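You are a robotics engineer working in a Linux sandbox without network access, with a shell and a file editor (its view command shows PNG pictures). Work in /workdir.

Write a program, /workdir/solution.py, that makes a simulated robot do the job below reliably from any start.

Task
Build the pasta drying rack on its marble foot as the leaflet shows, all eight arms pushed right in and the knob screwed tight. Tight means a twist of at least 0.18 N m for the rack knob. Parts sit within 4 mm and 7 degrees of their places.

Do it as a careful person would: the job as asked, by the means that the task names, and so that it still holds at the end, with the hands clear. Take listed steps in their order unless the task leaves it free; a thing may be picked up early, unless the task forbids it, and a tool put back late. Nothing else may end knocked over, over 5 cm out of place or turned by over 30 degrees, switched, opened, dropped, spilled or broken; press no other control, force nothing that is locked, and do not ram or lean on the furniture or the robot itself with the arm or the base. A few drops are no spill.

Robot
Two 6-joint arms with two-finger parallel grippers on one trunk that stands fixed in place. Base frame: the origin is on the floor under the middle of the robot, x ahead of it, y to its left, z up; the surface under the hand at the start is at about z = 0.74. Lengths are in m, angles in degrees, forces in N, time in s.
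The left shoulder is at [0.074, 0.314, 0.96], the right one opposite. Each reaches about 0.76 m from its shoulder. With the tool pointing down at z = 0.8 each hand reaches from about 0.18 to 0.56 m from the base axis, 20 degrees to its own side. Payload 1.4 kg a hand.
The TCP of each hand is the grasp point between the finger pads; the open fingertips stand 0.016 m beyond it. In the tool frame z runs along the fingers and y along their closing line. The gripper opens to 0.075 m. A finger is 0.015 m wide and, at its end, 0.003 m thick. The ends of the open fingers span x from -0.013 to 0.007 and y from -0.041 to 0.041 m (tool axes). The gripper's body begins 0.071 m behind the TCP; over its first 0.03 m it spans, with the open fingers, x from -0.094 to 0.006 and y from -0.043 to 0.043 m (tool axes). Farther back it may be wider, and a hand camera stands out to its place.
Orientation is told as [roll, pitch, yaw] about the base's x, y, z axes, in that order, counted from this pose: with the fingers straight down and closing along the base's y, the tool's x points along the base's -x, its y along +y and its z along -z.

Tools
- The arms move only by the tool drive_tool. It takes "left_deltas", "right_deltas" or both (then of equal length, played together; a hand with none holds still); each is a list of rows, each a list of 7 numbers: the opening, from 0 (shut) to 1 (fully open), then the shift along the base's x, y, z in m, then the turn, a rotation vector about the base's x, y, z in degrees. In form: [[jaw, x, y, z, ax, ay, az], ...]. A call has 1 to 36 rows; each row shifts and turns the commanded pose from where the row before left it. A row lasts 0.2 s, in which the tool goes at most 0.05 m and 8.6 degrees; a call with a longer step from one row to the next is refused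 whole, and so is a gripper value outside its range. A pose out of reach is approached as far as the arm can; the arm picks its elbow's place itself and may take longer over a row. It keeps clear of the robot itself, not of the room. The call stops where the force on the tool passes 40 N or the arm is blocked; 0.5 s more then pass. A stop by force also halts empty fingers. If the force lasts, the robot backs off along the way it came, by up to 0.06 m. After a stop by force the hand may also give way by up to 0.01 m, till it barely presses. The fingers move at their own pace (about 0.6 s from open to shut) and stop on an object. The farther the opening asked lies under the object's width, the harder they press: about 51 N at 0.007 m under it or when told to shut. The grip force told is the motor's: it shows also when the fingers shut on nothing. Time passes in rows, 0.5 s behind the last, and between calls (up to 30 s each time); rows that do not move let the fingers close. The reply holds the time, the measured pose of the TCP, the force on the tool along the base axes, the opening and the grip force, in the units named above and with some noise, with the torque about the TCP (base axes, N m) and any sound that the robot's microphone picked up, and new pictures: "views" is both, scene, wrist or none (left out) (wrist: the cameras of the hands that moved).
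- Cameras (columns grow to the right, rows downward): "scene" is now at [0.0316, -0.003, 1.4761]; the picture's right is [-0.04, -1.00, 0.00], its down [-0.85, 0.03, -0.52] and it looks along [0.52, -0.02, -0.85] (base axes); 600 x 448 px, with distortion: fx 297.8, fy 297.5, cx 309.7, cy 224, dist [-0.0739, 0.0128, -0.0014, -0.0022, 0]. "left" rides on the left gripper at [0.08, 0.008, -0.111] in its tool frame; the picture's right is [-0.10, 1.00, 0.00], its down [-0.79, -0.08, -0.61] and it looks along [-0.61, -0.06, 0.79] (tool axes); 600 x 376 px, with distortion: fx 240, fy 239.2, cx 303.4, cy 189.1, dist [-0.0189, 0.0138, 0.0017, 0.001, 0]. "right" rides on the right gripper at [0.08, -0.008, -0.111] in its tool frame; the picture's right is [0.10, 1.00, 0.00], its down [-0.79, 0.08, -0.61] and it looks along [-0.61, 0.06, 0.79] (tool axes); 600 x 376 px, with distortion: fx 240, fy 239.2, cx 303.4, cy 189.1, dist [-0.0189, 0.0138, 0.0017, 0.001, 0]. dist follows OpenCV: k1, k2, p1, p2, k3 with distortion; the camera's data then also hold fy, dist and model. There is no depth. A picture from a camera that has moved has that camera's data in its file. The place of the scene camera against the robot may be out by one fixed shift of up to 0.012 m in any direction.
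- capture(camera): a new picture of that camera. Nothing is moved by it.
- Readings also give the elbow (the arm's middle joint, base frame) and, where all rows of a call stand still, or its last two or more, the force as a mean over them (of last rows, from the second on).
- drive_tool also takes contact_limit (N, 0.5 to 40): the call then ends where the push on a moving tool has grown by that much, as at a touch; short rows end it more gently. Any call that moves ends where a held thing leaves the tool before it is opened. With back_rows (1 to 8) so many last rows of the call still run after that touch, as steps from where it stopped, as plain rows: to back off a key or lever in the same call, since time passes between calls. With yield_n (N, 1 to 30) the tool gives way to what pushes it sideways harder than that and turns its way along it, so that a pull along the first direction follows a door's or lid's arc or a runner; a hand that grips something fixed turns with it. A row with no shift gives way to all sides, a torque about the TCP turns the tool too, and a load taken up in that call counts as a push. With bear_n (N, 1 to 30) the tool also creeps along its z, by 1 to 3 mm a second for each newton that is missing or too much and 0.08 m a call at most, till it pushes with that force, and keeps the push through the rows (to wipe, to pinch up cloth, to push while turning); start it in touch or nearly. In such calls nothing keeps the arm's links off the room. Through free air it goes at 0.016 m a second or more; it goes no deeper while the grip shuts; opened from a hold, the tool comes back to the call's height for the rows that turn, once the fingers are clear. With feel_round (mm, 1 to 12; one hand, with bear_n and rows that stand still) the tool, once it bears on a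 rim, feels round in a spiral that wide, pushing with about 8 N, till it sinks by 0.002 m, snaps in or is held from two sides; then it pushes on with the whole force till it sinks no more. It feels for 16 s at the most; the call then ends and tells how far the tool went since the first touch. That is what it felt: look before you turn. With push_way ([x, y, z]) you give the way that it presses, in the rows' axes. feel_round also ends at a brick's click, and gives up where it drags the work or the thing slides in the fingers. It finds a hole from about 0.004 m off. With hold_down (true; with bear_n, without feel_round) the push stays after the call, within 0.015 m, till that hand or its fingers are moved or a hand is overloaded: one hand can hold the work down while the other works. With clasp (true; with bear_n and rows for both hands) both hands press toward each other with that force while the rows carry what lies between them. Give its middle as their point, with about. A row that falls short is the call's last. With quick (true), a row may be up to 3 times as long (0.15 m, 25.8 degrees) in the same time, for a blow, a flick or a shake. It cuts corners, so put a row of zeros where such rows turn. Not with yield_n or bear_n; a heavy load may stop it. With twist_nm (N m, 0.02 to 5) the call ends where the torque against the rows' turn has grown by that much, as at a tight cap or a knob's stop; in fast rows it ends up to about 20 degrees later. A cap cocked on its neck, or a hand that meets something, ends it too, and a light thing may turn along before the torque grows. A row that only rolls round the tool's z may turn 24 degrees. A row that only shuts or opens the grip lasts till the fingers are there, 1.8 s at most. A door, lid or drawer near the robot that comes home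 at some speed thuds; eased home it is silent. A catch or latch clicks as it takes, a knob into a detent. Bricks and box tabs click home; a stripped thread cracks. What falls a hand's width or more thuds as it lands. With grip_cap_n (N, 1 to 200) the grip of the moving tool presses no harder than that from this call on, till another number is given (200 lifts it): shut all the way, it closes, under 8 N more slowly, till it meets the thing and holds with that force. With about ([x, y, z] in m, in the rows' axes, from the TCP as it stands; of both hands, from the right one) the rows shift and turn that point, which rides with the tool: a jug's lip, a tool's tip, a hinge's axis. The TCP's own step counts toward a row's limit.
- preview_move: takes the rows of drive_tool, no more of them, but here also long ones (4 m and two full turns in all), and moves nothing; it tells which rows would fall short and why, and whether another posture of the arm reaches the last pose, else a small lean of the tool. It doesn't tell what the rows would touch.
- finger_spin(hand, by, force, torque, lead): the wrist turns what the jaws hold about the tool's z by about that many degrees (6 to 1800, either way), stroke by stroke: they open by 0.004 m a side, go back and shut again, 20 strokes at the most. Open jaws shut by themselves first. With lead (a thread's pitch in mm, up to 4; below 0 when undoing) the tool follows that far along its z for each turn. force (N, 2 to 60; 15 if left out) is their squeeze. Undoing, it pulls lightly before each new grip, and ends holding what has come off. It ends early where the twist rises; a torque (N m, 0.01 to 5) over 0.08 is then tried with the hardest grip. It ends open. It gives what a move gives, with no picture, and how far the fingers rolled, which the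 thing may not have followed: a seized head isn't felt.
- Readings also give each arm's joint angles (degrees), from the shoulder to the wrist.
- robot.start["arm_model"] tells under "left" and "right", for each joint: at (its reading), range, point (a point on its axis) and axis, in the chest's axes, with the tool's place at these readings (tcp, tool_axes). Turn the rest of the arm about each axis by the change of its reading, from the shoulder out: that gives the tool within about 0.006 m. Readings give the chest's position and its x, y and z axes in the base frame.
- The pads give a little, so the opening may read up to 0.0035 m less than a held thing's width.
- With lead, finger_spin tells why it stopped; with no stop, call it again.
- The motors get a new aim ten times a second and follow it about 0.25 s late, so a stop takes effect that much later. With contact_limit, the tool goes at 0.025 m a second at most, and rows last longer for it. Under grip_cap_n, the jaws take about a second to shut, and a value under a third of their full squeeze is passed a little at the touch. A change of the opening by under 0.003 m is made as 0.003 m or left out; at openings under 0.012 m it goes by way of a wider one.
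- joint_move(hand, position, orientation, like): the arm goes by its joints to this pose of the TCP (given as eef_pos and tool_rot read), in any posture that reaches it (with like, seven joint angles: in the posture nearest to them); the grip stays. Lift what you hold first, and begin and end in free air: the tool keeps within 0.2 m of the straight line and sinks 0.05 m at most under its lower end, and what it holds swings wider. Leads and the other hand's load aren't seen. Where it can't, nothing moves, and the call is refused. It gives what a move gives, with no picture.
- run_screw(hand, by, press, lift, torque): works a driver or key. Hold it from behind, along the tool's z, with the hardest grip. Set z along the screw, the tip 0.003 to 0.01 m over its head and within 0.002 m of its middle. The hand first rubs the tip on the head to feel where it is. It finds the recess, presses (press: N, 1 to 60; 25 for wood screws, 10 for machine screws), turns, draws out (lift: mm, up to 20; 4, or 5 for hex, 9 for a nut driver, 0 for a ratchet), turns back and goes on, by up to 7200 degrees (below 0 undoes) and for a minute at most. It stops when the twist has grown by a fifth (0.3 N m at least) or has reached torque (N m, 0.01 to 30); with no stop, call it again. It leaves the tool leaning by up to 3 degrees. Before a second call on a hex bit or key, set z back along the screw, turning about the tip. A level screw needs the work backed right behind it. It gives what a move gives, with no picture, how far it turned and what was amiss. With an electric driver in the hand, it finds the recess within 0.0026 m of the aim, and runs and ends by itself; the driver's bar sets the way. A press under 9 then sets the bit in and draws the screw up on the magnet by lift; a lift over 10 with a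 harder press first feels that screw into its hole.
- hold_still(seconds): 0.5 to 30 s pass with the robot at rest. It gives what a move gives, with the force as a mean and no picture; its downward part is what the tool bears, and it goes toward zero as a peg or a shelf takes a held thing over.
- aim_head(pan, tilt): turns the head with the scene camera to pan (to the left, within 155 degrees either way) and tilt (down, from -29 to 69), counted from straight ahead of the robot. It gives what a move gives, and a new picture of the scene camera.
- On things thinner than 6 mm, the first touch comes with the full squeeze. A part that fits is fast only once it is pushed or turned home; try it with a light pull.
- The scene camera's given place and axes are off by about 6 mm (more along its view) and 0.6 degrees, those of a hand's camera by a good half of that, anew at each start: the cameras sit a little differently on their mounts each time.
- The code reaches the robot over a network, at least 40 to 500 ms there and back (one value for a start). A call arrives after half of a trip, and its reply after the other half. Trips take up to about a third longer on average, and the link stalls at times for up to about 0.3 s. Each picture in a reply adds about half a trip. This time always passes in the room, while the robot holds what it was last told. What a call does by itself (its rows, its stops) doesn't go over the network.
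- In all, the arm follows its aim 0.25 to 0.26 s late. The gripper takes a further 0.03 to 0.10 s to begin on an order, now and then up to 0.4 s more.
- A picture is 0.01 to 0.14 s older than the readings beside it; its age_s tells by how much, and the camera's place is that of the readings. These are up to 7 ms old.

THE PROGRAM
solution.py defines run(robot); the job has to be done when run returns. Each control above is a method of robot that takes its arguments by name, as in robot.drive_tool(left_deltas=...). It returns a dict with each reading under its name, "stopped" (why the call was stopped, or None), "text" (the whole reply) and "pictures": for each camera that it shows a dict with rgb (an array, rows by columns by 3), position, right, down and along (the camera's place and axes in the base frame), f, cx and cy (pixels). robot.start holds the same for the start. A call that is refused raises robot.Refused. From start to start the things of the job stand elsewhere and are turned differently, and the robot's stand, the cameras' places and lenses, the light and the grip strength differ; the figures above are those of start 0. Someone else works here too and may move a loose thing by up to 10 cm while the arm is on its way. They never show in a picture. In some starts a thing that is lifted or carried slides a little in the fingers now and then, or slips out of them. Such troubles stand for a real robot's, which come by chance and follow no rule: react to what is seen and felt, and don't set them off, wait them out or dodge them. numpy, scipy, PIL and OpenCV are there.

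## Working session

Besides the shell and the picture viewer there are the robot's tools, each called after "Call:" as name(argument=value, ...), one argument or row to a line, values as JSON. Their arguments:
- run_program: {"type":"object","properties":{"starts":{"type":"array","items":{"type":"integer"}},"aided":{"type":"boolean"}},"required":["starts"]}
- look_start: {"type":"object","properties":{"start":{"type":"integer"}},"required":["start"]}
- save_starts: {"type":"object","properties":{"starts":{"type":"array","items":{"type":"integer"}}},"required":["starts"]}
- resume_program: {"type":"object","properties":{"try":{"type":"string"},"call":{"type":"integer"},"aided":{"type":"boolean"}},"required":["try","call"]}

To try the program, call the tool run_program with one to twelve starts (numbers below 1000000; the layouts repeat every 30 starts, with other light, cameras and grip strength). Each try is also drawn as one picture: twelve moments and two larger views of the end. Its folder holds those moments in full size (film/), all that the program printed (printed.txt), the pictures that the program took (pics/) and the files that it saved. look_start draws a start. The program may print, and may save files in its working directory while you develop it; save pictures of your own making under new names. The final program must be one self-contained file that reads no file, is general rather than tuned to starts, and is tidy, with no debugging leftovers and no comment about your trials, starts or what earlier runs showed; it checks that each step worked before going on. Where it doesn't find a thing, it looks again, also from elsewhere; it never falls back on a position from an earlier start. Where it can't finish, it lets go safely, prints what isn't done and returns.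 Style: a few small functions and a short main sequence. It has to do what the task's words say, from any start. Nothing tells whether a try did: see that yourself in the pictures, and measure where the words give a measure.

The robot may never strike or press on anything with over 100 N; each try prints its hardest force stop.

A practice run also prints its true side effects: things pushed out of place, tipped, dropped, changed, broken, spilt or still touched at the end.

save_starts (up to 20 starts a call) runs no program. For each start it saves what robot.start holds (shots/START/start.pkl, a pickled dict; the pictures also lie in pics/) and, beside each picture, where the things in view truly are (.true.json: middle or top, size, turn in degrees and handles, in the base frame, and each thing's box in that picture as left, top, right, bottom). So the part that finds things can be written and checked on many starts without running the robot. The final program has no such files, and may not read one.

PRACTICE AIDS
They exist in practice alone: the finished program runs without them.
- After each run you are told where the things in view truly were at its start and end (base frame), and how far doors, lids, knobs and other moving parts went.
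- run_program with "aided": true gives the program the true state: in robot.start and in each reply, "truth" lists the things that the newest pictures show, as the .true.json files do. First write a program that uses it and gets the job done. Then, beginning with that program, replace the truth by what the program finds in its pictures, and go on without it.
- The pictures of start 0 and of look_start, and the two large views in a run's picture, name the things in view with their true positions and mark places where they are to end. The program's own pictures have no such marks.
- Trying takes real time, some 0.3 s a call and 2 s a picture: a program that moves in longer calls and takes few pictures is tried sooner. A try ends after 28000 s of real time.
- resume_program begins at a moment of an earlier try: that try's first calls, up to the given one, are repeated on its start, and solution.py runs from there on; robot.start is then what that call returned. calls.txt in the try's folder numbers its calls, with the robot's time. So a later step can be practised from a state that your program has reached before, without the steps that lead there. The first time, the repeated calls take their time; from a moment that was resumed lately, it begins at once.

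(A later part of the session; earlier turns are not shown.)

```bash
cd /workdir && ls && wc -l src/*.py && cat src/i_job.py
```

```text
__pycache__
build.py
dev.py
exp
final_v1.py
old
pics
runs
shots
solution.py
src
src_old3
src_old4
src_old5
src_old6
src_old7
start0
tmp
  145 src/a_geom.py
  245 src/b_vision.py
   73 src/c_parts.py
   81 src/d_arm.py
  146 src/e_belief.py
   75 src/f_find.py
  284 src/g_cell.py
  307 src/h_hand.py
  418 src/i_job.py
   66 src/j_main.py
 1840 total
# ---------------------------------------------------------------- foot and post

IN_SOCKET = spreads(0.4, np.array([0.6, 0.6, 2.5]))
ON_POST = spreads(np.array([0.5, 0.5, 0.8]), np.array([1.8, 1.8, 3.0]))
IN_HOLE = spreads(0.7, np.array([1.2, 1.2, 2.2]))
UPWARD = spreads(np.array([0, 0, 3.0]), 0)
POST_DROP = 0.02


def learn_arms(cell):
    """Finds the parts, and learns the arms' flaws from pictures of the foot in different postures."""
    for arm in cell.arms:
        cell.park(arm)
    cell.survey()
    for arm in cell.arms:
        foot = find(cell, arm, "marble foot")
        for swing, pitch, roll, distance in ((0, 45, 0, 0.17), (40, 60, 30, 0.14), (-40, 60, -30, 0.14),
                                             (0, 75, 0, 0.28), (-25, 30, 50, 0.13), (25, 35, -50, 0.2)):
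            centre = foot.position + Z * BLOCK_TOP
            pose = behind(tool_at(centre, bearing_from(arm, centre) + swing, pitch, roll), distance)
            if spare(arm, pose) > 4 and cell.clearance_test(arm)(pose) > 0.02:
                cell.travel(arm, pose)
                cell.confirm([arm.camera], foot)
        cell.park(arm)
    cell.take_stock(cell.head)


def choose_site(cell):
    """A free place between the two boards where both hands can work."""
    left = np.median([part.position[1] for part in cell.loose("rack arm")] or [0.28])
    right = np.median([part.position[1] for part in cell.loose("rack post")] or [-0.3])
    middle = np.clip((left + right - 0.05) / 2, -0.12, -0.03)
    others = np.vstack([part.shape.at(part.pose).edges[:, :3] for part in cell.loose() if part.shape is not FOOT])

    def cost(site):
        room = cdist([site], others).min()
        return np.hypot(site[0] - 0.455, site[1] - middle) + 3 * max(0, 0.13 - room)
    return min(map(np.array, product(np.arange(0.38, 0.58, 0.01), np.arange(-0.2, 0.1, 0.01), [TABLE])), key=cost)


def place_foot(cell):
    """Slides the foot to its site, square to the right arm."""
    if cell.site is None:
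        cell.site = choose_site(cell)
    on_left = any(foot.position[1] > 0.05 for foot in cell.loose("marble foot"))
    arm = cell.left if on_left or cell.right.load else cell.right
    foot = find(cell, arm, "marble foot")
    angle, options = wrap(bearing_from(cell.right, cell.site) - yaw_of(foot), 90), []
    for head in yaw_of(foot) + np.arange(0, 360, 90):
        for pitch in (25, 35, 45, 52):
            start = tool_at(foot.position + Z * 0.046, head, pitch)
            end = tool_at(cell.site + Z * 0.046, head + angle, pitch)
            options.append((pitch / 5, [start, shifted(start, Z * 0.07), end, shifted(end, Z * 0.07)], start))
    grip = inv(foot.pose) @ cheapest(cell, arm, options, [foot], FULL_GAP)
    close_in(cell, arm, foot, grip, FULL_GAP)
    shut_on(cell, arm, foot, grip, 0.056)
    cell.look(arm.camera, foot)
    cell.drive(arm, [shifted(swung(arm.pose, foot.position, angle), (cell.site - foot.position) * [1, 1, 0])], 0.012)
    release(cell, arm, None, standing(*foot.position[:2], TABLE, yaw_of(foot)), 2 * ON_TABLE, FULL_GAP)
    draw_back(cell, arm, 0, 0.07)
    cell.confirm([arm.camera], foot)
    if np.linalg.norm(foot.position - cell.site) > 0.03:
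        raise Trouble("the foot did not come along")
    cell.rack = {"marble foot": foot}
    if arm is cell.left:
        cell.park(arm)


def best_seat(cell, arm, part, base, height, period, lifts):
    """The upright pose on a base, turned as the fit allows, that suits the holding hand best."""
    options = []
    for angle in range(0, 360, period):
        seat = standing(0, 0, height, angle)
        tool = tool_for(arm, part, base.pose @ seat)
        cost = abs(wrap(hand_heading(tool) - bearing_from(arm, base.position))) / 3
        options.append((cost, [shifted(tool, Z * up) for up in lifts], seat))
    return cheapest(cell, arm, options, cell.parts)


def post_grips(cell, post):
    """Grips between the cradles, leaning so that the arm can also stand the post up."""
    foot = cell.rack["marble foot"]
    for along in (0.104, 0.112):
        for pitch in (-12, -9, -6, -4):
            upright = tool_at(foot.position + Z * (POST_DROP + SOCKET_FLOOR + along),
                              bearing_from(cell.right, foot.position), 90 + pitch)
            if (reach := spare(cell.right, upright)) > 3:
                point = carry(post.pose, Z * along) + Z * 0.001
                yield 3 * max(0, 14 - reach), tool_at(point, bearing(post.pose[:3, 2]), pitch)


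def fit_post(cell):
    """Sets the post's tenon into the socket, and lets it slide home between loose fingers."""
    if not cell.rack:
        place_foot(cell)
    arm, eye, foot = cell.right, cell.left.camera, cell.rack["marble foot"]
    if "rack post" not in cell.rack:
        post = take(cell, arm, "rack post", post_grips, 0.028, 0.042)
        seat = best_seat(cell, arm, post, foot, SOCKET_FLOOR, 90, (POST_DROP, 0.06))
        fitting = Fitting(arm, foot, seat, BLOCK_TOP - SOCKET_FLOOR)
        cell.travel(arm, fitting.tool(0.06))
        sides = Sides(cell, foot.position + Z * 0.065, hand_heading(arm.pose) - 150, hand_heading(arm.pose) - 75)
        hold_in_view(cell, sides, post)
        line_up(cell, fitting, sides, 0.001)
        lead_in(cell, fitting, eye, POST_DROP, 0.0035, sway=0.003)
        let_settle(cell, fitting, IN_SOCKET, 0.036, 0.06)
    check_seated(cell, cell.rack["rack post"])


def let_settle(cell, fitting, spread, *gaps):
    """Lets a part go, to slide onto its seat, and takes the hand away."""
    cell.rack[fitting.part.name] = fitting.part
    release(cell, fitting.arm, fitting.base, fitting.base.pose @ fitting.seat, spread, gaps[0])
    for gap in gaps[1:]:
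        cell.set_jaw(fitting.arm, gap)
    draw_back(cell, fitting.arm, 0.055, 0.03)


def check_seated(cell, part):
    part.loosen(UPWARD)
    others = [other for other in cell.rack.values() if other is not part]
    cell.confirm([cell.left.camera, cell.right.camera], part, *others)
    L('seated', mm(part.offset))
    if part.offset[2] > 0.003:
        raise Trouble(f"the {part.name} is not down on its seat")


# ---------------------------------------------------------------- hubs, spacer, washer and knob

# height of its middle on the post, degrees after which its fit repeats, width, height of the pads over its middle
RINGS = {"light hub": (SHOULDER + 0.015, 90, 0.06, 0.005), "wooden spacer": (SHOULDER + 0.05, 30, 0.034, 0.008),
         "dark hub": (SHOULDER + 0.085, 90, 0.06, 0.005), "wooden washer": (SHOULDER + 0.104, 30, 0.044, 0.001),
         "rack knob": (SHOULDER + 0.123, 10, 0.034, 0.0)}


def ring_grips(_, part):
    """Grips from behind and above; flatter ones, with the fingertips only, reach farther."""
    _, period, _, pads = RINGS[part.name]
    if part.pose[2, 2] < 0.5:
        return []
    holes = 45 * (part.name == "dark hub")
    return [(cost + 2000 * up + 6 * (period == 90 and angle % 90 != holes),
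             behind(part.pose @ tool_at(Z * (pads + up), angle, pitch), back))
            for angle in range(0, 360, 45 if period == 90 else 15) for up in (0, 0.003, 0.006, 0.008)
            for cost, pitch, back in ((0, 48, 0.006), (6, 42, 0.006), (5, 53, 0.006), (20, 34, 0.005), (25, 56, 0.012),
                                      (50, 56, 0.018))]


def bring_over_post(cell, name, rise=0.0):
    """Takes a part and holds it in line with the post, just over its stud."""
    arm, eye, post = cell.right, cell.left.camera, cell.rack["rack post"]
    height, period, width, _ = RINGS[name]
    part = take(cell, arm, name, ring_grips, width, min(width + 0.018, FULL_GAP))
    mouth = POST_TOP - part.shape.edges[:, 2].min() - height - rise
    seat = best_seat(cell, arm, part, post, height + rise, period, (min(mouth, 0.03), mouth + 0.025))
    fitting = Fitting(arm, post, seat, mouth)
    cell.travel(arm, fitting.tool(mouth + 0.025))
    watch(cell, cell.left, carry(post.pose, Z * (POST_TOP - 0.02)), hand_heading(arm.pose) - 90, 65)
    hold_in_view(cell, [eye, arm.camera], part)
    line_up(cell, fitting, [eye, arm.camera], 0.0007)
    return fitting


def slip_on(cell, name):
    """Leads a ring down the post as far as the hand has room, and lets it go."""
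    arm = cell.right
    if name not in cell.rack:
        fitting = bring_over_post(cell, name)
        clearance = cell.clearance_test(arm, [fitting.part])
        lowest = next((up for up in np.arange(0.001, 0.06, 0.002) if clearance(fitting.tool(up)) > 0.002), 0.06)
        threaded = np.clip(lowest, fitting.mouth - 0.04, fitting.mouth - 0.012)
        rest_of_way = (fitting.base.pose @ fitting.seat)[:3, 2] * min(lowest - threaded, 0)
        lead_in(cell, fitting, cell.left.camera, threaded, 0.007)
        cell.drive(arm, [shifted(arm.pose, rest_of_way)], 0.004)
        let_settle(cell, fitting, ON_POST, min(arm.width + 0.02, FULL_GAP))
    check_seated(cell, cell.rack[name])


def set_knob(cell):
    """Sets the knob onto the stud, down to where its thread begins."""
    if "rack knob" not in cell.rack:
        fitting = bring_over_post(cell, "rack knob", 0.008)
        lead_in(cell, fitting, cell.left.camera, -0.003, 0.0055)
        let_settle(cell, fitting, spreads(0.5, 1.0), 0.045)
    check_seated(cell, cell.rack["rack knob"])


def tighten_knob(cell):
    """Turns the knob stroke by stroke, until two strokes in a row end against its twist."""
    arm, post, knob = cell.right, cell.rack["rack post"], cell.rack["rack knob"]
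    middle, stops = bearing_from(arm, post.position), 0
    if cell.tight:
        return

    def grip(head):
        return behind(tool_at(knob.position + Z * 0.0035, head, 48), 0.004)
    close_in(cell, arm, knob, inv(knob.pose) @ grip(middle), 0.045)
    for _ in range(40):
        cell.drive(arm, [grip(head) for head in np.linspace(hand_heading(arm.pose), middle + 50, 15)], 0.045)
        cell.look(arm.camera, cell.rack["dark hub"], cell.rack["wooden washer"], knob)
        L('start', mm(step_between(arm.pose, grip(middle + 50))))
        settle(cell, arm, grip(middle + 50), 0.0018)
        cell.set_jaw(arm, 0.0)
        if abs(arm.gap - 0.034) > 0.004:
            raise Lost(knob)
        stroke = [grip(head) for head in np.linspace(middle + 50, middle - 50, 45 if stops else 22)[1:]]
        stopped = cell.drive(arm, stroke, 0.045, twist_nm=0.3)
        turned = middle + 50 - hand_heading(arm.pose)
        L('stroke', round(turned), stopped, G.reply['right_torque'])
        stops = stops + 1 if stopped and "torque" in stopped else 0
        cell.set_jaw(arm, 0.045)
        knob.rest = shifted(knob.rest, -Z * min(THREAD_PITCH * turned / 360, knob_gap(cell) + 0.0005))
        if stops >= 2 and turned < 25:
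            break
    draw_back(cell, arm, 0.05, 0.03)
    knob.loosen(UPWARD)
    cell.confirm([cell.left.camera, arm.camera], knob, cell.rack["dark hub"], cell.rack["wooden washer"])
    L('knob gap', knob_gap(cell))
    if stops < 2 or knob_gap(cell) > 0.002:
        raise Trouble("the knob is not tight")
    cell.tight = True


def knob_gap(cell):
    return (inv(cell.rack["wooden washer"].pose) @ cell.rack["rack knob"].pose)[2, 3] - 0.019


# ---------------------------------------------------------------- the arms

SHORT = 0.0017, 0.0022, 0.003
DROOP = frame(X * 0.07, turn(Y * -3)) @ frame(-X * 0.07)
FINGER_FRONT = 0.01, 0, 0.004  # from the TCP, with the fingers at 45 degrees


def holes_of(hub):
    """The seats of a hub's four arms; their x runs into the holes."""
    skew = 45 if hub.name == "dark hub" else 0
    return [standing(0, 0, 0, skew + 90 * k) @ frame(X * (HUB_FACE + ARM_END - HOLE_DEPTH), turn(Z * 180))
            for k in range(4)]


def dowel_in(cell, hub, seat):
    middle = carry(hub.pose, seat[:3, 3])
    return next((part for part in cell.on(hub) if np.linalg.norm(part.position - middle) < 0.04), None)


def dowel_grips(_, dowel):
    """Grips behind the middle, from either end."""
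    return [(abs(pitch - 45) + abs(lean) / 2 + 2000 * up,
             frame(dowel.position - 0.025 * tip, turn(tip * lean))
             @ behind(tool_at(Z * up, bearing(tip), pitch), 0.005))
            for tip in (dowel.pose[:3, 0], -dowel.pose[:3, 0]) for pitch in (38, 45, 50)
            for lean in range(-30, 31, 10) for up in (0, 0.002, 0.005, 0.008)]


def take_dowel(cell):
    """Takes a dowel, and counts its x toward the fingertips and its z upward from them."""
    arm = cell.left
    dowel = take(cell, arm, "rack arm", dowel_grips, 0.012, 0.026)
    tip = dowel.pose[:3, 0] * np.sign(dowel.pose[:3, 0] @ arm.pose[:3, 2])
    up = unit(np.cross(tip, arm.pose[:3, 1]))
    dowel.rest = dowel.rest @ frame(rotation=dowel.pose[:3, :3].T @ np.c_[tip, np.cross(up, tip), up])
    return dowel


def turn_rack(cell, last, angle):
    """Turns the rack by its top, by a stroke that ends with the hand at about that heading."""
    arm, foot = cell.right, cell.rack["marble foot"]
    handle = cell.rack.get("dark hub", cell.rack["rack post"])
    height, gap = (SPINDLE_TOP - 0.016, 0.04) if handle.shape is POST else (0.009, FULL_GAP)
    flats = 90 * round((last - min(angle, 90) - yaw_of(handle)) / 90)
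    close_in(cell, arm, handle, behind(tool_at(Z * height, flats, 48), 0.004), gap)
    cell.set_jaw(arm, 0.0)
    angle, start, centre, cell.tight = min(angle, 97), arm.pose, foot.position, False
    home = np.clip(cell.site - centre, -0.015, 0.015) * [1, 1, 0]
    cell.drive(arm, [shifted(swung(start, centre, share * (angle + 5)), share * home)
                     for share in np.linspace(0, 1, int(abs(angle) / 5.5) + 2)[1:]], 0.034)
    cell.drive(arm, [swung(arm.pose, centre, -3)])
    angle = wrap(hand_heading(arm.pose) - hand_heading(start)) - 2
    foot.place(None, standing(*(centre + home)[:2], TABLE, yaw_of(foot) + angle), ON_TABLE * [4, 4, 0.4, 0.8, 0.8, 4])
    for part in cell.on(foot):
        part.jostle()
    cell.set_jaw(arm, gap)
    glide(cell, arm, behind(arm.pose, 0.05))


def present(cell, hub, seats):
    """Turns the nearest of these holes toward the left hand, and has the right hand watch it. Gives its seat."""
    dark = hub.name == "dark hub"
    last = bearing_from(cell.right, cell.site) + (50 if dark else 42)
    way = last - (135 if dark else 90)
    for _ in range(5):
        angle, seat = min((((way - bearing((hub.pose @ seat)[:3, 0]) + 20) % 360 - 20, seat) for seat in seats),
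                          key=lambda pair: pair[0])
        if abs(angle) < 14:
            break
        turn_rack(cell, last, angle)
    head = bearing((hub.pose @ seat)[:3, 0])
    options = [(400 * far + abs(pitch - 48) - 200 * up, [pose], pose)
               for far, pitch, up in product((0.07, 0.1, 0.13, 0.16), (48, 56, 64), (0.045, 0.02, 0))
               for pose in [behind(tool_at(hub.position + Z * up, head + 90, pitch), far)]]
    cell.right.jaw = 0.4
    cell.travel(cell.right, cheapest(cell, cell.right, options, gap=0.03, margin=0.008))
    cell.confirm([cell.right.camera], hub, cell.rack["rack post"], cell.rack["marble foot"])
    return seat


def short_by(dowel, hub, seat):
    """How far a dowel is from the bottom of its hole."""
    return -(inv(hub.pose @ seat) @ dowel.pose)[0, 3]


def gauge(cell, camera, picture, dowel, seat):
    """Measures how deep a dowel sits, by its free end. Tells whether the dowel was seen, and whether its end was."""
    whole = cell.measure(camera, picture, dowel)
    dowel.loosen(np.r_[0.004 * np.abs(seat[:3, 0]), 0, 0, 0])
    return whole, cell.measure(camera, picture, dowel, FREE_END)


def inspect(cell, hub, seat, dowel):
    """Looks at a dowel in its hole with both hands' cameras. Tells whether its end was seen."""
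    eye = cell.right.camera
    shaken(cell, cell.left)
    picture = cell.picture(eye)
    cell.measure(eye, picture, hub)
    whole, end = gauge(cell, eye, picture, dowel, seat)
    if not any([whole, end, cell.look(cell.left.camera, hub, dowel)[1]]):
        cell.mislay(dowel)
        raise Lost(dowel)
    L('in', end, mm(-(inv(hub.pose @ seat) @ dowel.pose)[:3, 3]))
    return end


def pressing_way(hub, seat, dowel):
    """Tool poses that lead the front edge of the shut fingers down behind a dowel's free end, against it, and away.
    They rise as they press, so that the dowel hangs free in its hole."""
    x, y, z = carry(inv(hub.pose @ seat) @ dowel.pose, -X * ARM_END)
    x, home = min(x, -ARM_END), -ARM_END
    return [hub.pose @ seat @ tool_at(np.subtract(point, FINGER_FRONT), 0, 45) for point in (
        (x - 0.016, y, z + 0.045), (x - 0.016, y, z), (x - 0.006, y, z), (home + 0.01, y, 0), (home - 0.006, y, -0.002),
        (home - 0.016, y, 0.045))]


def press_home(cell, hub, seat, dowel):
    """Presses on a dowel's end until it is seen to be right in. The hand eases off, or the rack would rock it out."""
    arm = cell.left
    for limit in SHORT:
        over, level, near, home, free, away = pressing_way(hub, seat, dowel)
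        glide(cell, arm, over)
        cell.set_jaw(arm, 0.003)
        glide(cell, arm, level, near, pace=0.008)
        cell.drive(arm, [home], 0.002)
        L('pressed', mm(step_between(arm.pose, home)))
        cell.drive(arm, [free], 0.002)
        glide(cell, arm, away)
        dowel.place(hub, hub.pose @ seat @ DROOP, IN_HOLE, about=carry(seat, X * 0.07))
        if (inspect(cell, hub, seat, dowel) or limit > SHORT[0]) and short_by(dowel, hub, seat) < limit:
            cell.right_in.add(dowel)
            return


def fit_dowel(cell, hub, seats):
    arm, eye = cell.left, cell.right.camera
    dowel, seat = take_dowel(cell), present(cell, hub, seats)
    fitting = Fitting(arm, hub, seat, HOLE_DEPTH, X, X * ARM_END)
    cell.travel(arm, shifted(fitting.tool(0.06), Z * 0.02))
    hold_in_view(cell, [eye, arm.camera], dowel)
    line_up(cell, fitting, [eye, arm.camera], 0.001)
    lead_in(cell, fitting, eye, 0.005, 0.008, sway=0.0025)
    cell.drive(arm, [fitting.tool(PUSH())], 0.003)
    release(cell, arm, hub, hub.pose @ seat @ DROOP, IN_HOLE, 0.03, about=carry(seat, X * 0.07))
    glide(cell, arm, behind(arm.pose, 0.06))
    inspect(cell, hub, seat, dowel)
    press_home(cell, hub, seat, dowel)
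    cell.setbacks = 0


def push_again(cell, hub, seats):
    """Turns a dowel that may stand out toward the left hand, and presses it home."""
    seat = present(cell, hub, seats)
    dowel = dowel_in(cell, hub, seat)
    cell.travel(cell.left, pressing_way(hub, seat, dowel)[0])
    dowel.loosen(IN_HOLE)
    inspect(cell, hub, seat, dowel)
    press_home(cell, hub, seat, dowel)


def fit_arms(cell, name):
    """Fills the holes of a hub, and pushes again on any arm that is not known to be right in."""
    hub = cell.rack[name]
    for _ in range(14):
        dowels = [(dowel_in(cell, hub, seat), seat) for seat in holes_of(hub)]
        doubtful = [seat for dowel, seat in dowels if dowel and dowel not in cell.right_in]
        empty = [seat for dowel, seat in dowels if dowel is None]
        if doubtful and cell.left.load is None:
            push_again(cell, hub, doubtful)
        elif empty:
            fit_dowel(cell, hub, empty)
        else:
            return
    raise Trouble(f"not all arms are right in the {name}")


def survey_arms(cell):
    """Looks at the whole rack from above, and notes the arms that may have worked loose."""
    for arm in cell.arms:
        cell.park(arm)
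    picture = cell.picture(cell.head)
    for part in cell.on(cell.rack["marble foot"]):
        part.loosen(part.slack * [0.5, 0.5, 0.5, 0.3, 0.3, 1])
        cell.measure(cell.head, picture, part)
    for hub in cell.rack["light hub"], cell.rack["dark hub"]:
        for seat in holes_of(hub):
            dowel = dowel_in(cell, hub, seat)
            seen = dowel and all(gauge(cell, cell.head, picture, dowel, seat))
            if not seen or short_by(dowel, hub, seat) >= SHORT[1]:
                cell.right_in.discard(dowel)
            L('check', dowel and round(1000 * short_by(dowel, hub, seat), 1), dowel in cell.right_in)
```

```bash
cd /workdir && diff src_old7/i_job.py src/i_job.py; cat src/j_main.py; cat exp/harness.py; cat exp/full.py
```

```text
171c171,174
<         lead_in(cell, fitting, cell.left.camera, min(lowest, fitting.mouth - 0.012), 0.007)
---
>         threaded = np.clip(lowest, fitting.mouth - 0.04, fitting.mouth - 0.012)
>         rest_of_way = (fitting.base.pose @ fitting.seat)[:3, 2] * min(lowest - threaded, 0)
>         lead_in(cell, fitting, cell.left.camera, threaded, 0.007)
>         cell.drive(arm, [shifted(arm.pose, rest_of_way)], 0.004)
228a232
> FINGER_FRONT = 0.01, 0, 0.004  # from the TCP, with the fingers at 45 degrees
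316,323c320,323
< def push_home(cell, fitting, limit):
<     """Pushes the held dowel in, so far that the rack's play is taken up, and lets go."""
<     arm, eye, hub, dowel, seat = cell.left, cell.right.camera, fitting.base, fitting.part, fitting.seat
<     glide(cell, arm, fitting.tool(-0.008), pace=0.003)
<     L('pushed', mm(fitting.miss()))
<     release(cell, arm, hub, hub.pose @ seat @ DROOP, IN_HOLE, 0.03, about=carry(seat, X * 0.07))
<     glide(cell, arm, behind(arm.pose, 0.06))
<     shaken(cell, arm)
---
> def inspect(cell, hub, seat, dowel):
>     """Looks at a dowel in its hole with both hands' cameras. Tells whether its end was seen."""
>     eye = cell.right.camera
>     shaken(cell, cell.left)
327c327
<     if not any([whole, end, cell.look(arm.camera, hub, dowel)[1]]):
---
>     if not any([whole, end, cell.look(cell.left.camera, hub, dowel)[1]]):
331,332c331,359
<     if short_by(dowel, hub, seat) < limit and (end or limit > SHORT[0]):
<         cell.right_in.add(dowel)
---
>     return end
> 
> 
> def pressing_way(hub, seat, dowel):
>     """Tool poses that lead the front edge of the shut fingers down behind a dowel's free end, against it, and away.
>     They rise as they press, so that the dowel hangs free in its hole."""
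>     x, y, z = carry(inv(hub.pose @ seat) @ dowel.pose, -X * ARM_END)
>     x, home = min(x, -ARM_END), -ARM_END
>     return [hub.pose @ seat @ tool_at(np.subtract(point, FINGER_FRONT), 0, 45) for point in (
>         (x - 0.016, y, z + 0.045), (x - 0.016, y, z), (x - 0.006, y, z), (home + 0.01, y, 0), (home - 0.006, y, -0.002),
>         (home - 0.016, y, 0.045))]
> 
> 
> def press_home(cell, hub, seat, dowel):
>     """Presses on a dowel's end until it is seen to be right in. The hand eases off, or the rack would rock it out."""
>     arm = cell.left
>     for limit in SHORT:
>         over, level, near, home, free, away = pressing_way(hub, seat, dowel)
>         glide(cell, arm, over)
>         cell.set_jaw(arm, 0.003)
>         glide(cell, arm, level, near, pace=0.008)
>         cell.drive(arm, [home], 0.002)
>         L('pressed', mm(step_between(arm.pose, home)))
>         cell.drive(arm, [free], 0.002)
>         glide(cell, arm, away)
>         dowel.place(hub, hub.pose @ seat @ DROOP, IN_HOLE, about=carry(seat, X * 0.07))
>         if (inspect(cell, hub, seat, dowel) or limit > SHORT[0]) and short_by(dowel, hub, seat) < limit:
>             cell.right_in.add(dowel)
>             return
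337,338c364,365
<     dowel = take_dowel(cell)
<     fitting = Fitting(arm, hub, present(cell, hub, seats), HOLE_DEPTH, X, X * ARM_END)
---
>     dowel, seat = take_dowel(cell), present(cell, hub, seats)
>     fitting = Fitting(arm, hub, seat, HOLE_DEPTH, X, X * ARM_END)
343c370,374
<     push_home(cell, fitting, SHORT[0])
---
>     cell.drive(arm, [fitting.tool(PUSH())], 0.003)
>     release(cell, arm, hub, hub.pose @ seat @ DROOP, IN_HOLE, 0.03, about=carry(seat, X * 0.07))
>     glide(cell, arm, behind(arm.pose, 0.06))
>     inspect(cell, hub, seat, dowel)
>     press_home(cell, hub, seat, dowel)
348,363c379,385
<     """Takes a close look at a dowel that may stand out, and pushes it until it is right in."""
<     arm, eye, seat = cell.left, cell.right.camera, present(cell, hub, seats)
<     dowel, grip = dowel_in(cell, hub, seat), behind(tool_at(-0.025 * X, 0, 45), 0.005)
<     whole, end = gauge(cell, eye, cell.picture(eye), dowel, seat)
<     L('close look', whole, end, short_by(dowel, hub, seat))
<     if not whole and not end and not cell.look(cell.head, dowel)[0]:
<         cell.mislay(dowel)
<         return
<     if end and short_by(dowel, hub, seat) < 0.0012:
<         cell.right_in.add(dowel)
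<     for limit in SHORT[1:]:
<         if dowel not in cell.right_in:
<             close_in(cell, arm, dowel, grip, 0.03)
<             shut_on(cell, arm, dowel, grip, 0.012)
<             cell.look(arm.camera, dowel)
<             push_home(cell, Fitting(arm, hub, seat, HOLE_DEPTH, X, X * ARM_END), limit)
---
>     """Turns a dowel that may stand out toward the left hand, and presses it home."""
>     seat = present(cell, hub, seats)
>     dowel = dowel_in(cell, hub, seat)
>     cell.travel(cell.left, pressing_way(hub, seat, dowel)[0])
>     dowel.loosen(IN_HOLE)
>     inspect(cell, hub, seat, dowel)
>     press_home(cell, hub, seat, dowel)
# ---------------------------------------------------------------- the job

STEPS = (("finding the parts", learn_arms), ("placing the foot", place_foot), ("the post", fit_post),
         ("the light hub", slip_on, "light hub"), ("the lower arms", fit_arms, "light hub"),
         ("the spacer", slip_on, "wooden spacer"), ("the dark hub", slip_on, "dark hub"),
         ("the upper arms", fit_arms, "dark hub"), ("the washer", slip_on, "wooden washer"),
         ("the knob", set_knob), ("tightening the knob", tighten_knob), ("checking the arms", survey_arms),
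         ("the upper arms' last push", fit_arms, "dark hub"), ("the lower arms' last push", fit_arms, "light hub"),
         ("the knob's last twist", tighten_knob))


def back_off(cell, arm):
    """Frees a hand from whatever it is near, keeping what it carries."""
    if arm.load is None and arm.jaw == 0:
        cell.set_jaw(arm, min(arm.gap + 0.015, FULL_GAP))
    clearance = cell.clearance_test(arm)
    if clearance(arm.pose) < 0.02:
        ways = [behind(arm.pose, 0.05), shifted(arm.pose, Z * 0.05),
                shifted(arm.pose, -0.05 * heading(hand_heading(arm.pose)))]
        cell.drive(arm, [max(ways, key=lambda pose: clearance(pose) + min(spare(arm, pose), 0))], 0.012)


def persist(cell, step, *arguments):
    """Does a step, beginning it anew after a setback."""
    cell.setbacks = 0
    for _ in range(20):
        try:
            return step(cell, *arguments)
        except Trouble as trouble:
            L('TROUBLE', repr(trouble), [f.name for f in traceback.extract_tb(trouble.__traceback__)][1:])
            reason, crowded = str(trouble), isinstance(trouble, OutOfReach)
            if isinstance(trouble, Lost) and list(cell.rack.values()) == [trouble.part]:
                cell.rack = {}
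        for arm in cell.arms:
            with suppress(Trouble):
                back_off(cell, arm)
                if arm.load and cell.setbacks % 3 == 2:
                    put_down(cell, arm, arm.taken_at)
                if crowded and not arm.load:
                    cell.park(arm)
        cell.setbacks += 1
        if cell.setbacks > 6:
            break
    raise Trouble(reason)


def clear_hands(cell):
    for arm in cell.arms:
        with suppress(Trouble):
            back_off(cell, arm)
            if arm.load:
                put_down(cell, arm, arm.taken_at)
            cell.park(arm)


def run(robot):
    cell = Cell(robot)
    for index, (_, step, *arguments) in enumerate(STEPS):
        try:
            persist(cell, step, *arguments)
        except Trouble as trouble:
            print(f"Stopped: {trouble}. Not done:", ", ".join(title for title, *_ in STEPS[index:]))
            break
    else:
        print("The rack is built: all eight arms are in and the knob is tight.")
    clear_hands(cell)
# ---- practice harness
import sys,time,pickle,types,traceback,os
np.set_printoptions(precision=1,suppress=True,linewidth=220)
_m=types.ModuleType('sol'); sys.modules['sol']=_m
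for _k,_v in list(globals().items()):
    if isinstance(_v,type) and _v.__module__==__name__: _v.__module__='sol'; setattr(_m,_k,_v)
_log=open('log.txt','w'); _raw=open('raw.pkl','wb'); G=types.SimpleNamespace(n=0,truth=[],k=0,t=0,reply=None,pic=None)
def L(*a): print(f'[{G.n} {G.t:.0f}s]',*a,file=_log,flush=True)
def mm(s): return '('+' '.join('%.1f'%v for v in np.r_[np.asarray(s[:3])*1000])+(' | '+' '.join('%.1f'%v for v in s[3:]) if len(s)>3 else '')+')'
def true_pose(t):
    T=standing(*t['centre'],t['yaw'])
    if t['name']=='rack post': T=T@frame((0,0,0),turn(X*-90))@frame(-Z*0.1415)
    if t['name']=='marble foot': T=T@frame(-Z*0.026)
    return T
def centre_of(p): return carry(p.pose,Z*{'rack post':0.1415,'marble foot':0.026}.get(p.name,0))
def truth_of(p):
    c=[t for t in G.truth if t['name']==p.name]
    return min(c,key=lambda t:np.linalg.norm(t['centre']-centre_of(p))) if c else None
def vs_truth(p):
    t=truth_of(p)
    return 'est-true '+mm(centre_of(p)-t['centre'])+' yaw %s tilt %s'%(t['yaw'],t['tilt']) if t else ''
G.depth={}
def depths():
    T={t['name']:t for t in G.truth}; out=[]
    for t in G.truth:
        if t['name']=='rack arm' and t['centre'][2]>0.85:
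            n='dark hub' if t['centre'][2]>0.975 else 'light hub'; h=T.get(n); f=T.get('marble foot') or T.get('rack post')
            if h:
                v=np.subtract(t['centre'],h['centre'])*1000
                if np.linalg.norm(v)<104: out.append((n[0],round(bearing(v)),round(float(np.linalg.norm(v)),1)))
    s=' '.join('%s%d:%.1f'%o for o in sorted(out))
    if s and s!=G.depth: G.depth=s; L('DEPTH',s,[(n[:6],T[n]['yaw'],T[n]['tilt']) for n in ('marble foot','light hub','dark hub') if n in T])
class Spy:
    def __init__(s,r): s.r=r; s.start=r.start; s.Refused=r.Refused
    def __getattr__(s,n):
        f=getattr(s.r,n)
        def g(**k):
            G.n+=1; o=f(**k); G.reply=o; G.t=o.get('time',G.t)
            if o.get('pictures') and o.get('truth'): G.truth=o['truth']; depths()
            if n!='capture':
                pickle.dump((G.n,n,k,{a:b for a,b in o.items() if a not in('pictures','truth')}),_raw); _raw.flush()
                d=''
                for h in('left','right'):
                    if h+'_deltas' in k:
                        a=np.array(k[h+'_deltas']); d+=f"{h[0].upper()} {len(a)}r {mm(a[:,1:].sum(0))} -> {mm(o[h+'_eef_pos']) if h+'_eef_pos' in o else ''} F{o.get(h+'_mean force',o.get(h+'_contact_force'))} T{o.get(h+'_torque')} gap {o.get(h+'_finger_gap')} "
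                ex={a:np.round(b,2).tolist() for a,b in k.items() if 'deltas' not in a}
                snd=[l for l in o['text'].split('\n') if any(w in l.lower() for w in('sound','heard','felt','click','thud','crack','short'))]
                L('  ',n if n!='drive_tool' else '',d,ex or '',o.get('stopped') or '',snd or '')
            return o
        return g
_measure=Cell.measure
def measure(self,camera,picture,part,shape=None):
    before=inv(camera.pose)@part.pose; R=camera.pose[:3,:3]; view=self.view(camera,picture,part)
    res=_measure(self,camera,picture,part,shape); f=self.fit; s=step_between(before,f.pose); G.k+=1
    L(f'#{G.k} {camera.name} sees {part.name}: {res} q{f.quality:.2f} n{f.count} |x|{np.linalg.norm(f.x):.1f} step',mm(np.r_[R@s[:3],R@s[3:]]),vs_truth(part))
    os.makedirs('m',exist_ok=True)
    pickle.dump((picture.rgb.astype(np.uint8),{k:getattr(picture,k) for k in('pose','focal','centre','dist','grey')},view.solids,view.balls,part.name,before,f.pose,f.root,camera.name,res),open(f'm/{G.k}.pkl','wb'))
    return res
Cell.measure=measure
def checkpoint(name,cell,*state):
    r=cell.robot; cell.robot=None; cell.fit=None
    pickle.dump((cell,state,G.n,G.k),open(f'cp_{name}.pkl','wb')); cell.robot=r; L('=== checkpoint',name,'call',G.n)
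def restore(path,robot):
    cell,state,G.n,G.k=pickle.load(open(path,'rb')); cell.robot=Spy(robot)
    for p in cell.parts: p.shape=SHAPES[p.name]
    cell.kinds={n:KINDS[n].fallen() if hasattr(cell,"kinds") and len(cell.kinds[n].rests)>len(KINDS[n].rests) else KINDS[n] for n in KINDS}
    return cell,state
SHAPES={'marble foot':FOOT,'rack post':POST,'light hub':LIGHT_HUB,'dark hub':DARK_HUB,'wooden spacer':SPACER,'wooden washer':WASHER,'rack knob':KNOB,'rack arm':DOWEL}
def named(cell,n): return [p for p in cell.parts if p.name==n]
class Watchdog(BaseException): pass
def _alarm(*a): raise Watchdog()
real_run=run
def run(robot):
    import signal,threading
    signal.signal(signal.SIGALRM,_alarm); signal.alarm(globals().get('LIMIT',1500))
    t=threading.Timer(globals().get('LIMIT',1500)+60,lambda:os._exit(1)); t.daemon=True; t.start()
    try: main(robot)
    except (Exception,Watchdog) as e:
        L(traceback.format_exc()); print('EXC',repr(e)[:150])

def true_report(cell):
    cell.picture(cell.head); T={t['name']:t for t in G.truth}; out=[]
    for t in G.truth:
        if t['name']=='rack arm' and t['centre'][2]>0.85:
            h=T.get('dark hub' if t['centre'][2]>0.975 else 'light hub')
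            if h: v=np.subtract(t['centre'],h['centre'])*1000; out.append('%s r%.1f dz%.0f'%(h['name'][0],np.linalg.norm(v),v[2]))
    L('TRUE',out,[(n,T[n]['centre'],T[n]['tilt'],T[n]['yaw']) for n in SHAPES if n in T and n!='rack arm' and (T[n]['centre'][2]>0.85 or n=='marble foot')])

def steps(cell,first=0,last=99):
    for i,(title,step,*a) in enumerate(STEPS):
        if first<=i<=last:
            L('=== step',i,title); persist(cell,step,*a); checkpoint(str(i),cell)
    clear_hands(cell); true_report(cell); print('done')
LIMIT=5000
def main(robot): steps(Cell(Spy(robot)))
```

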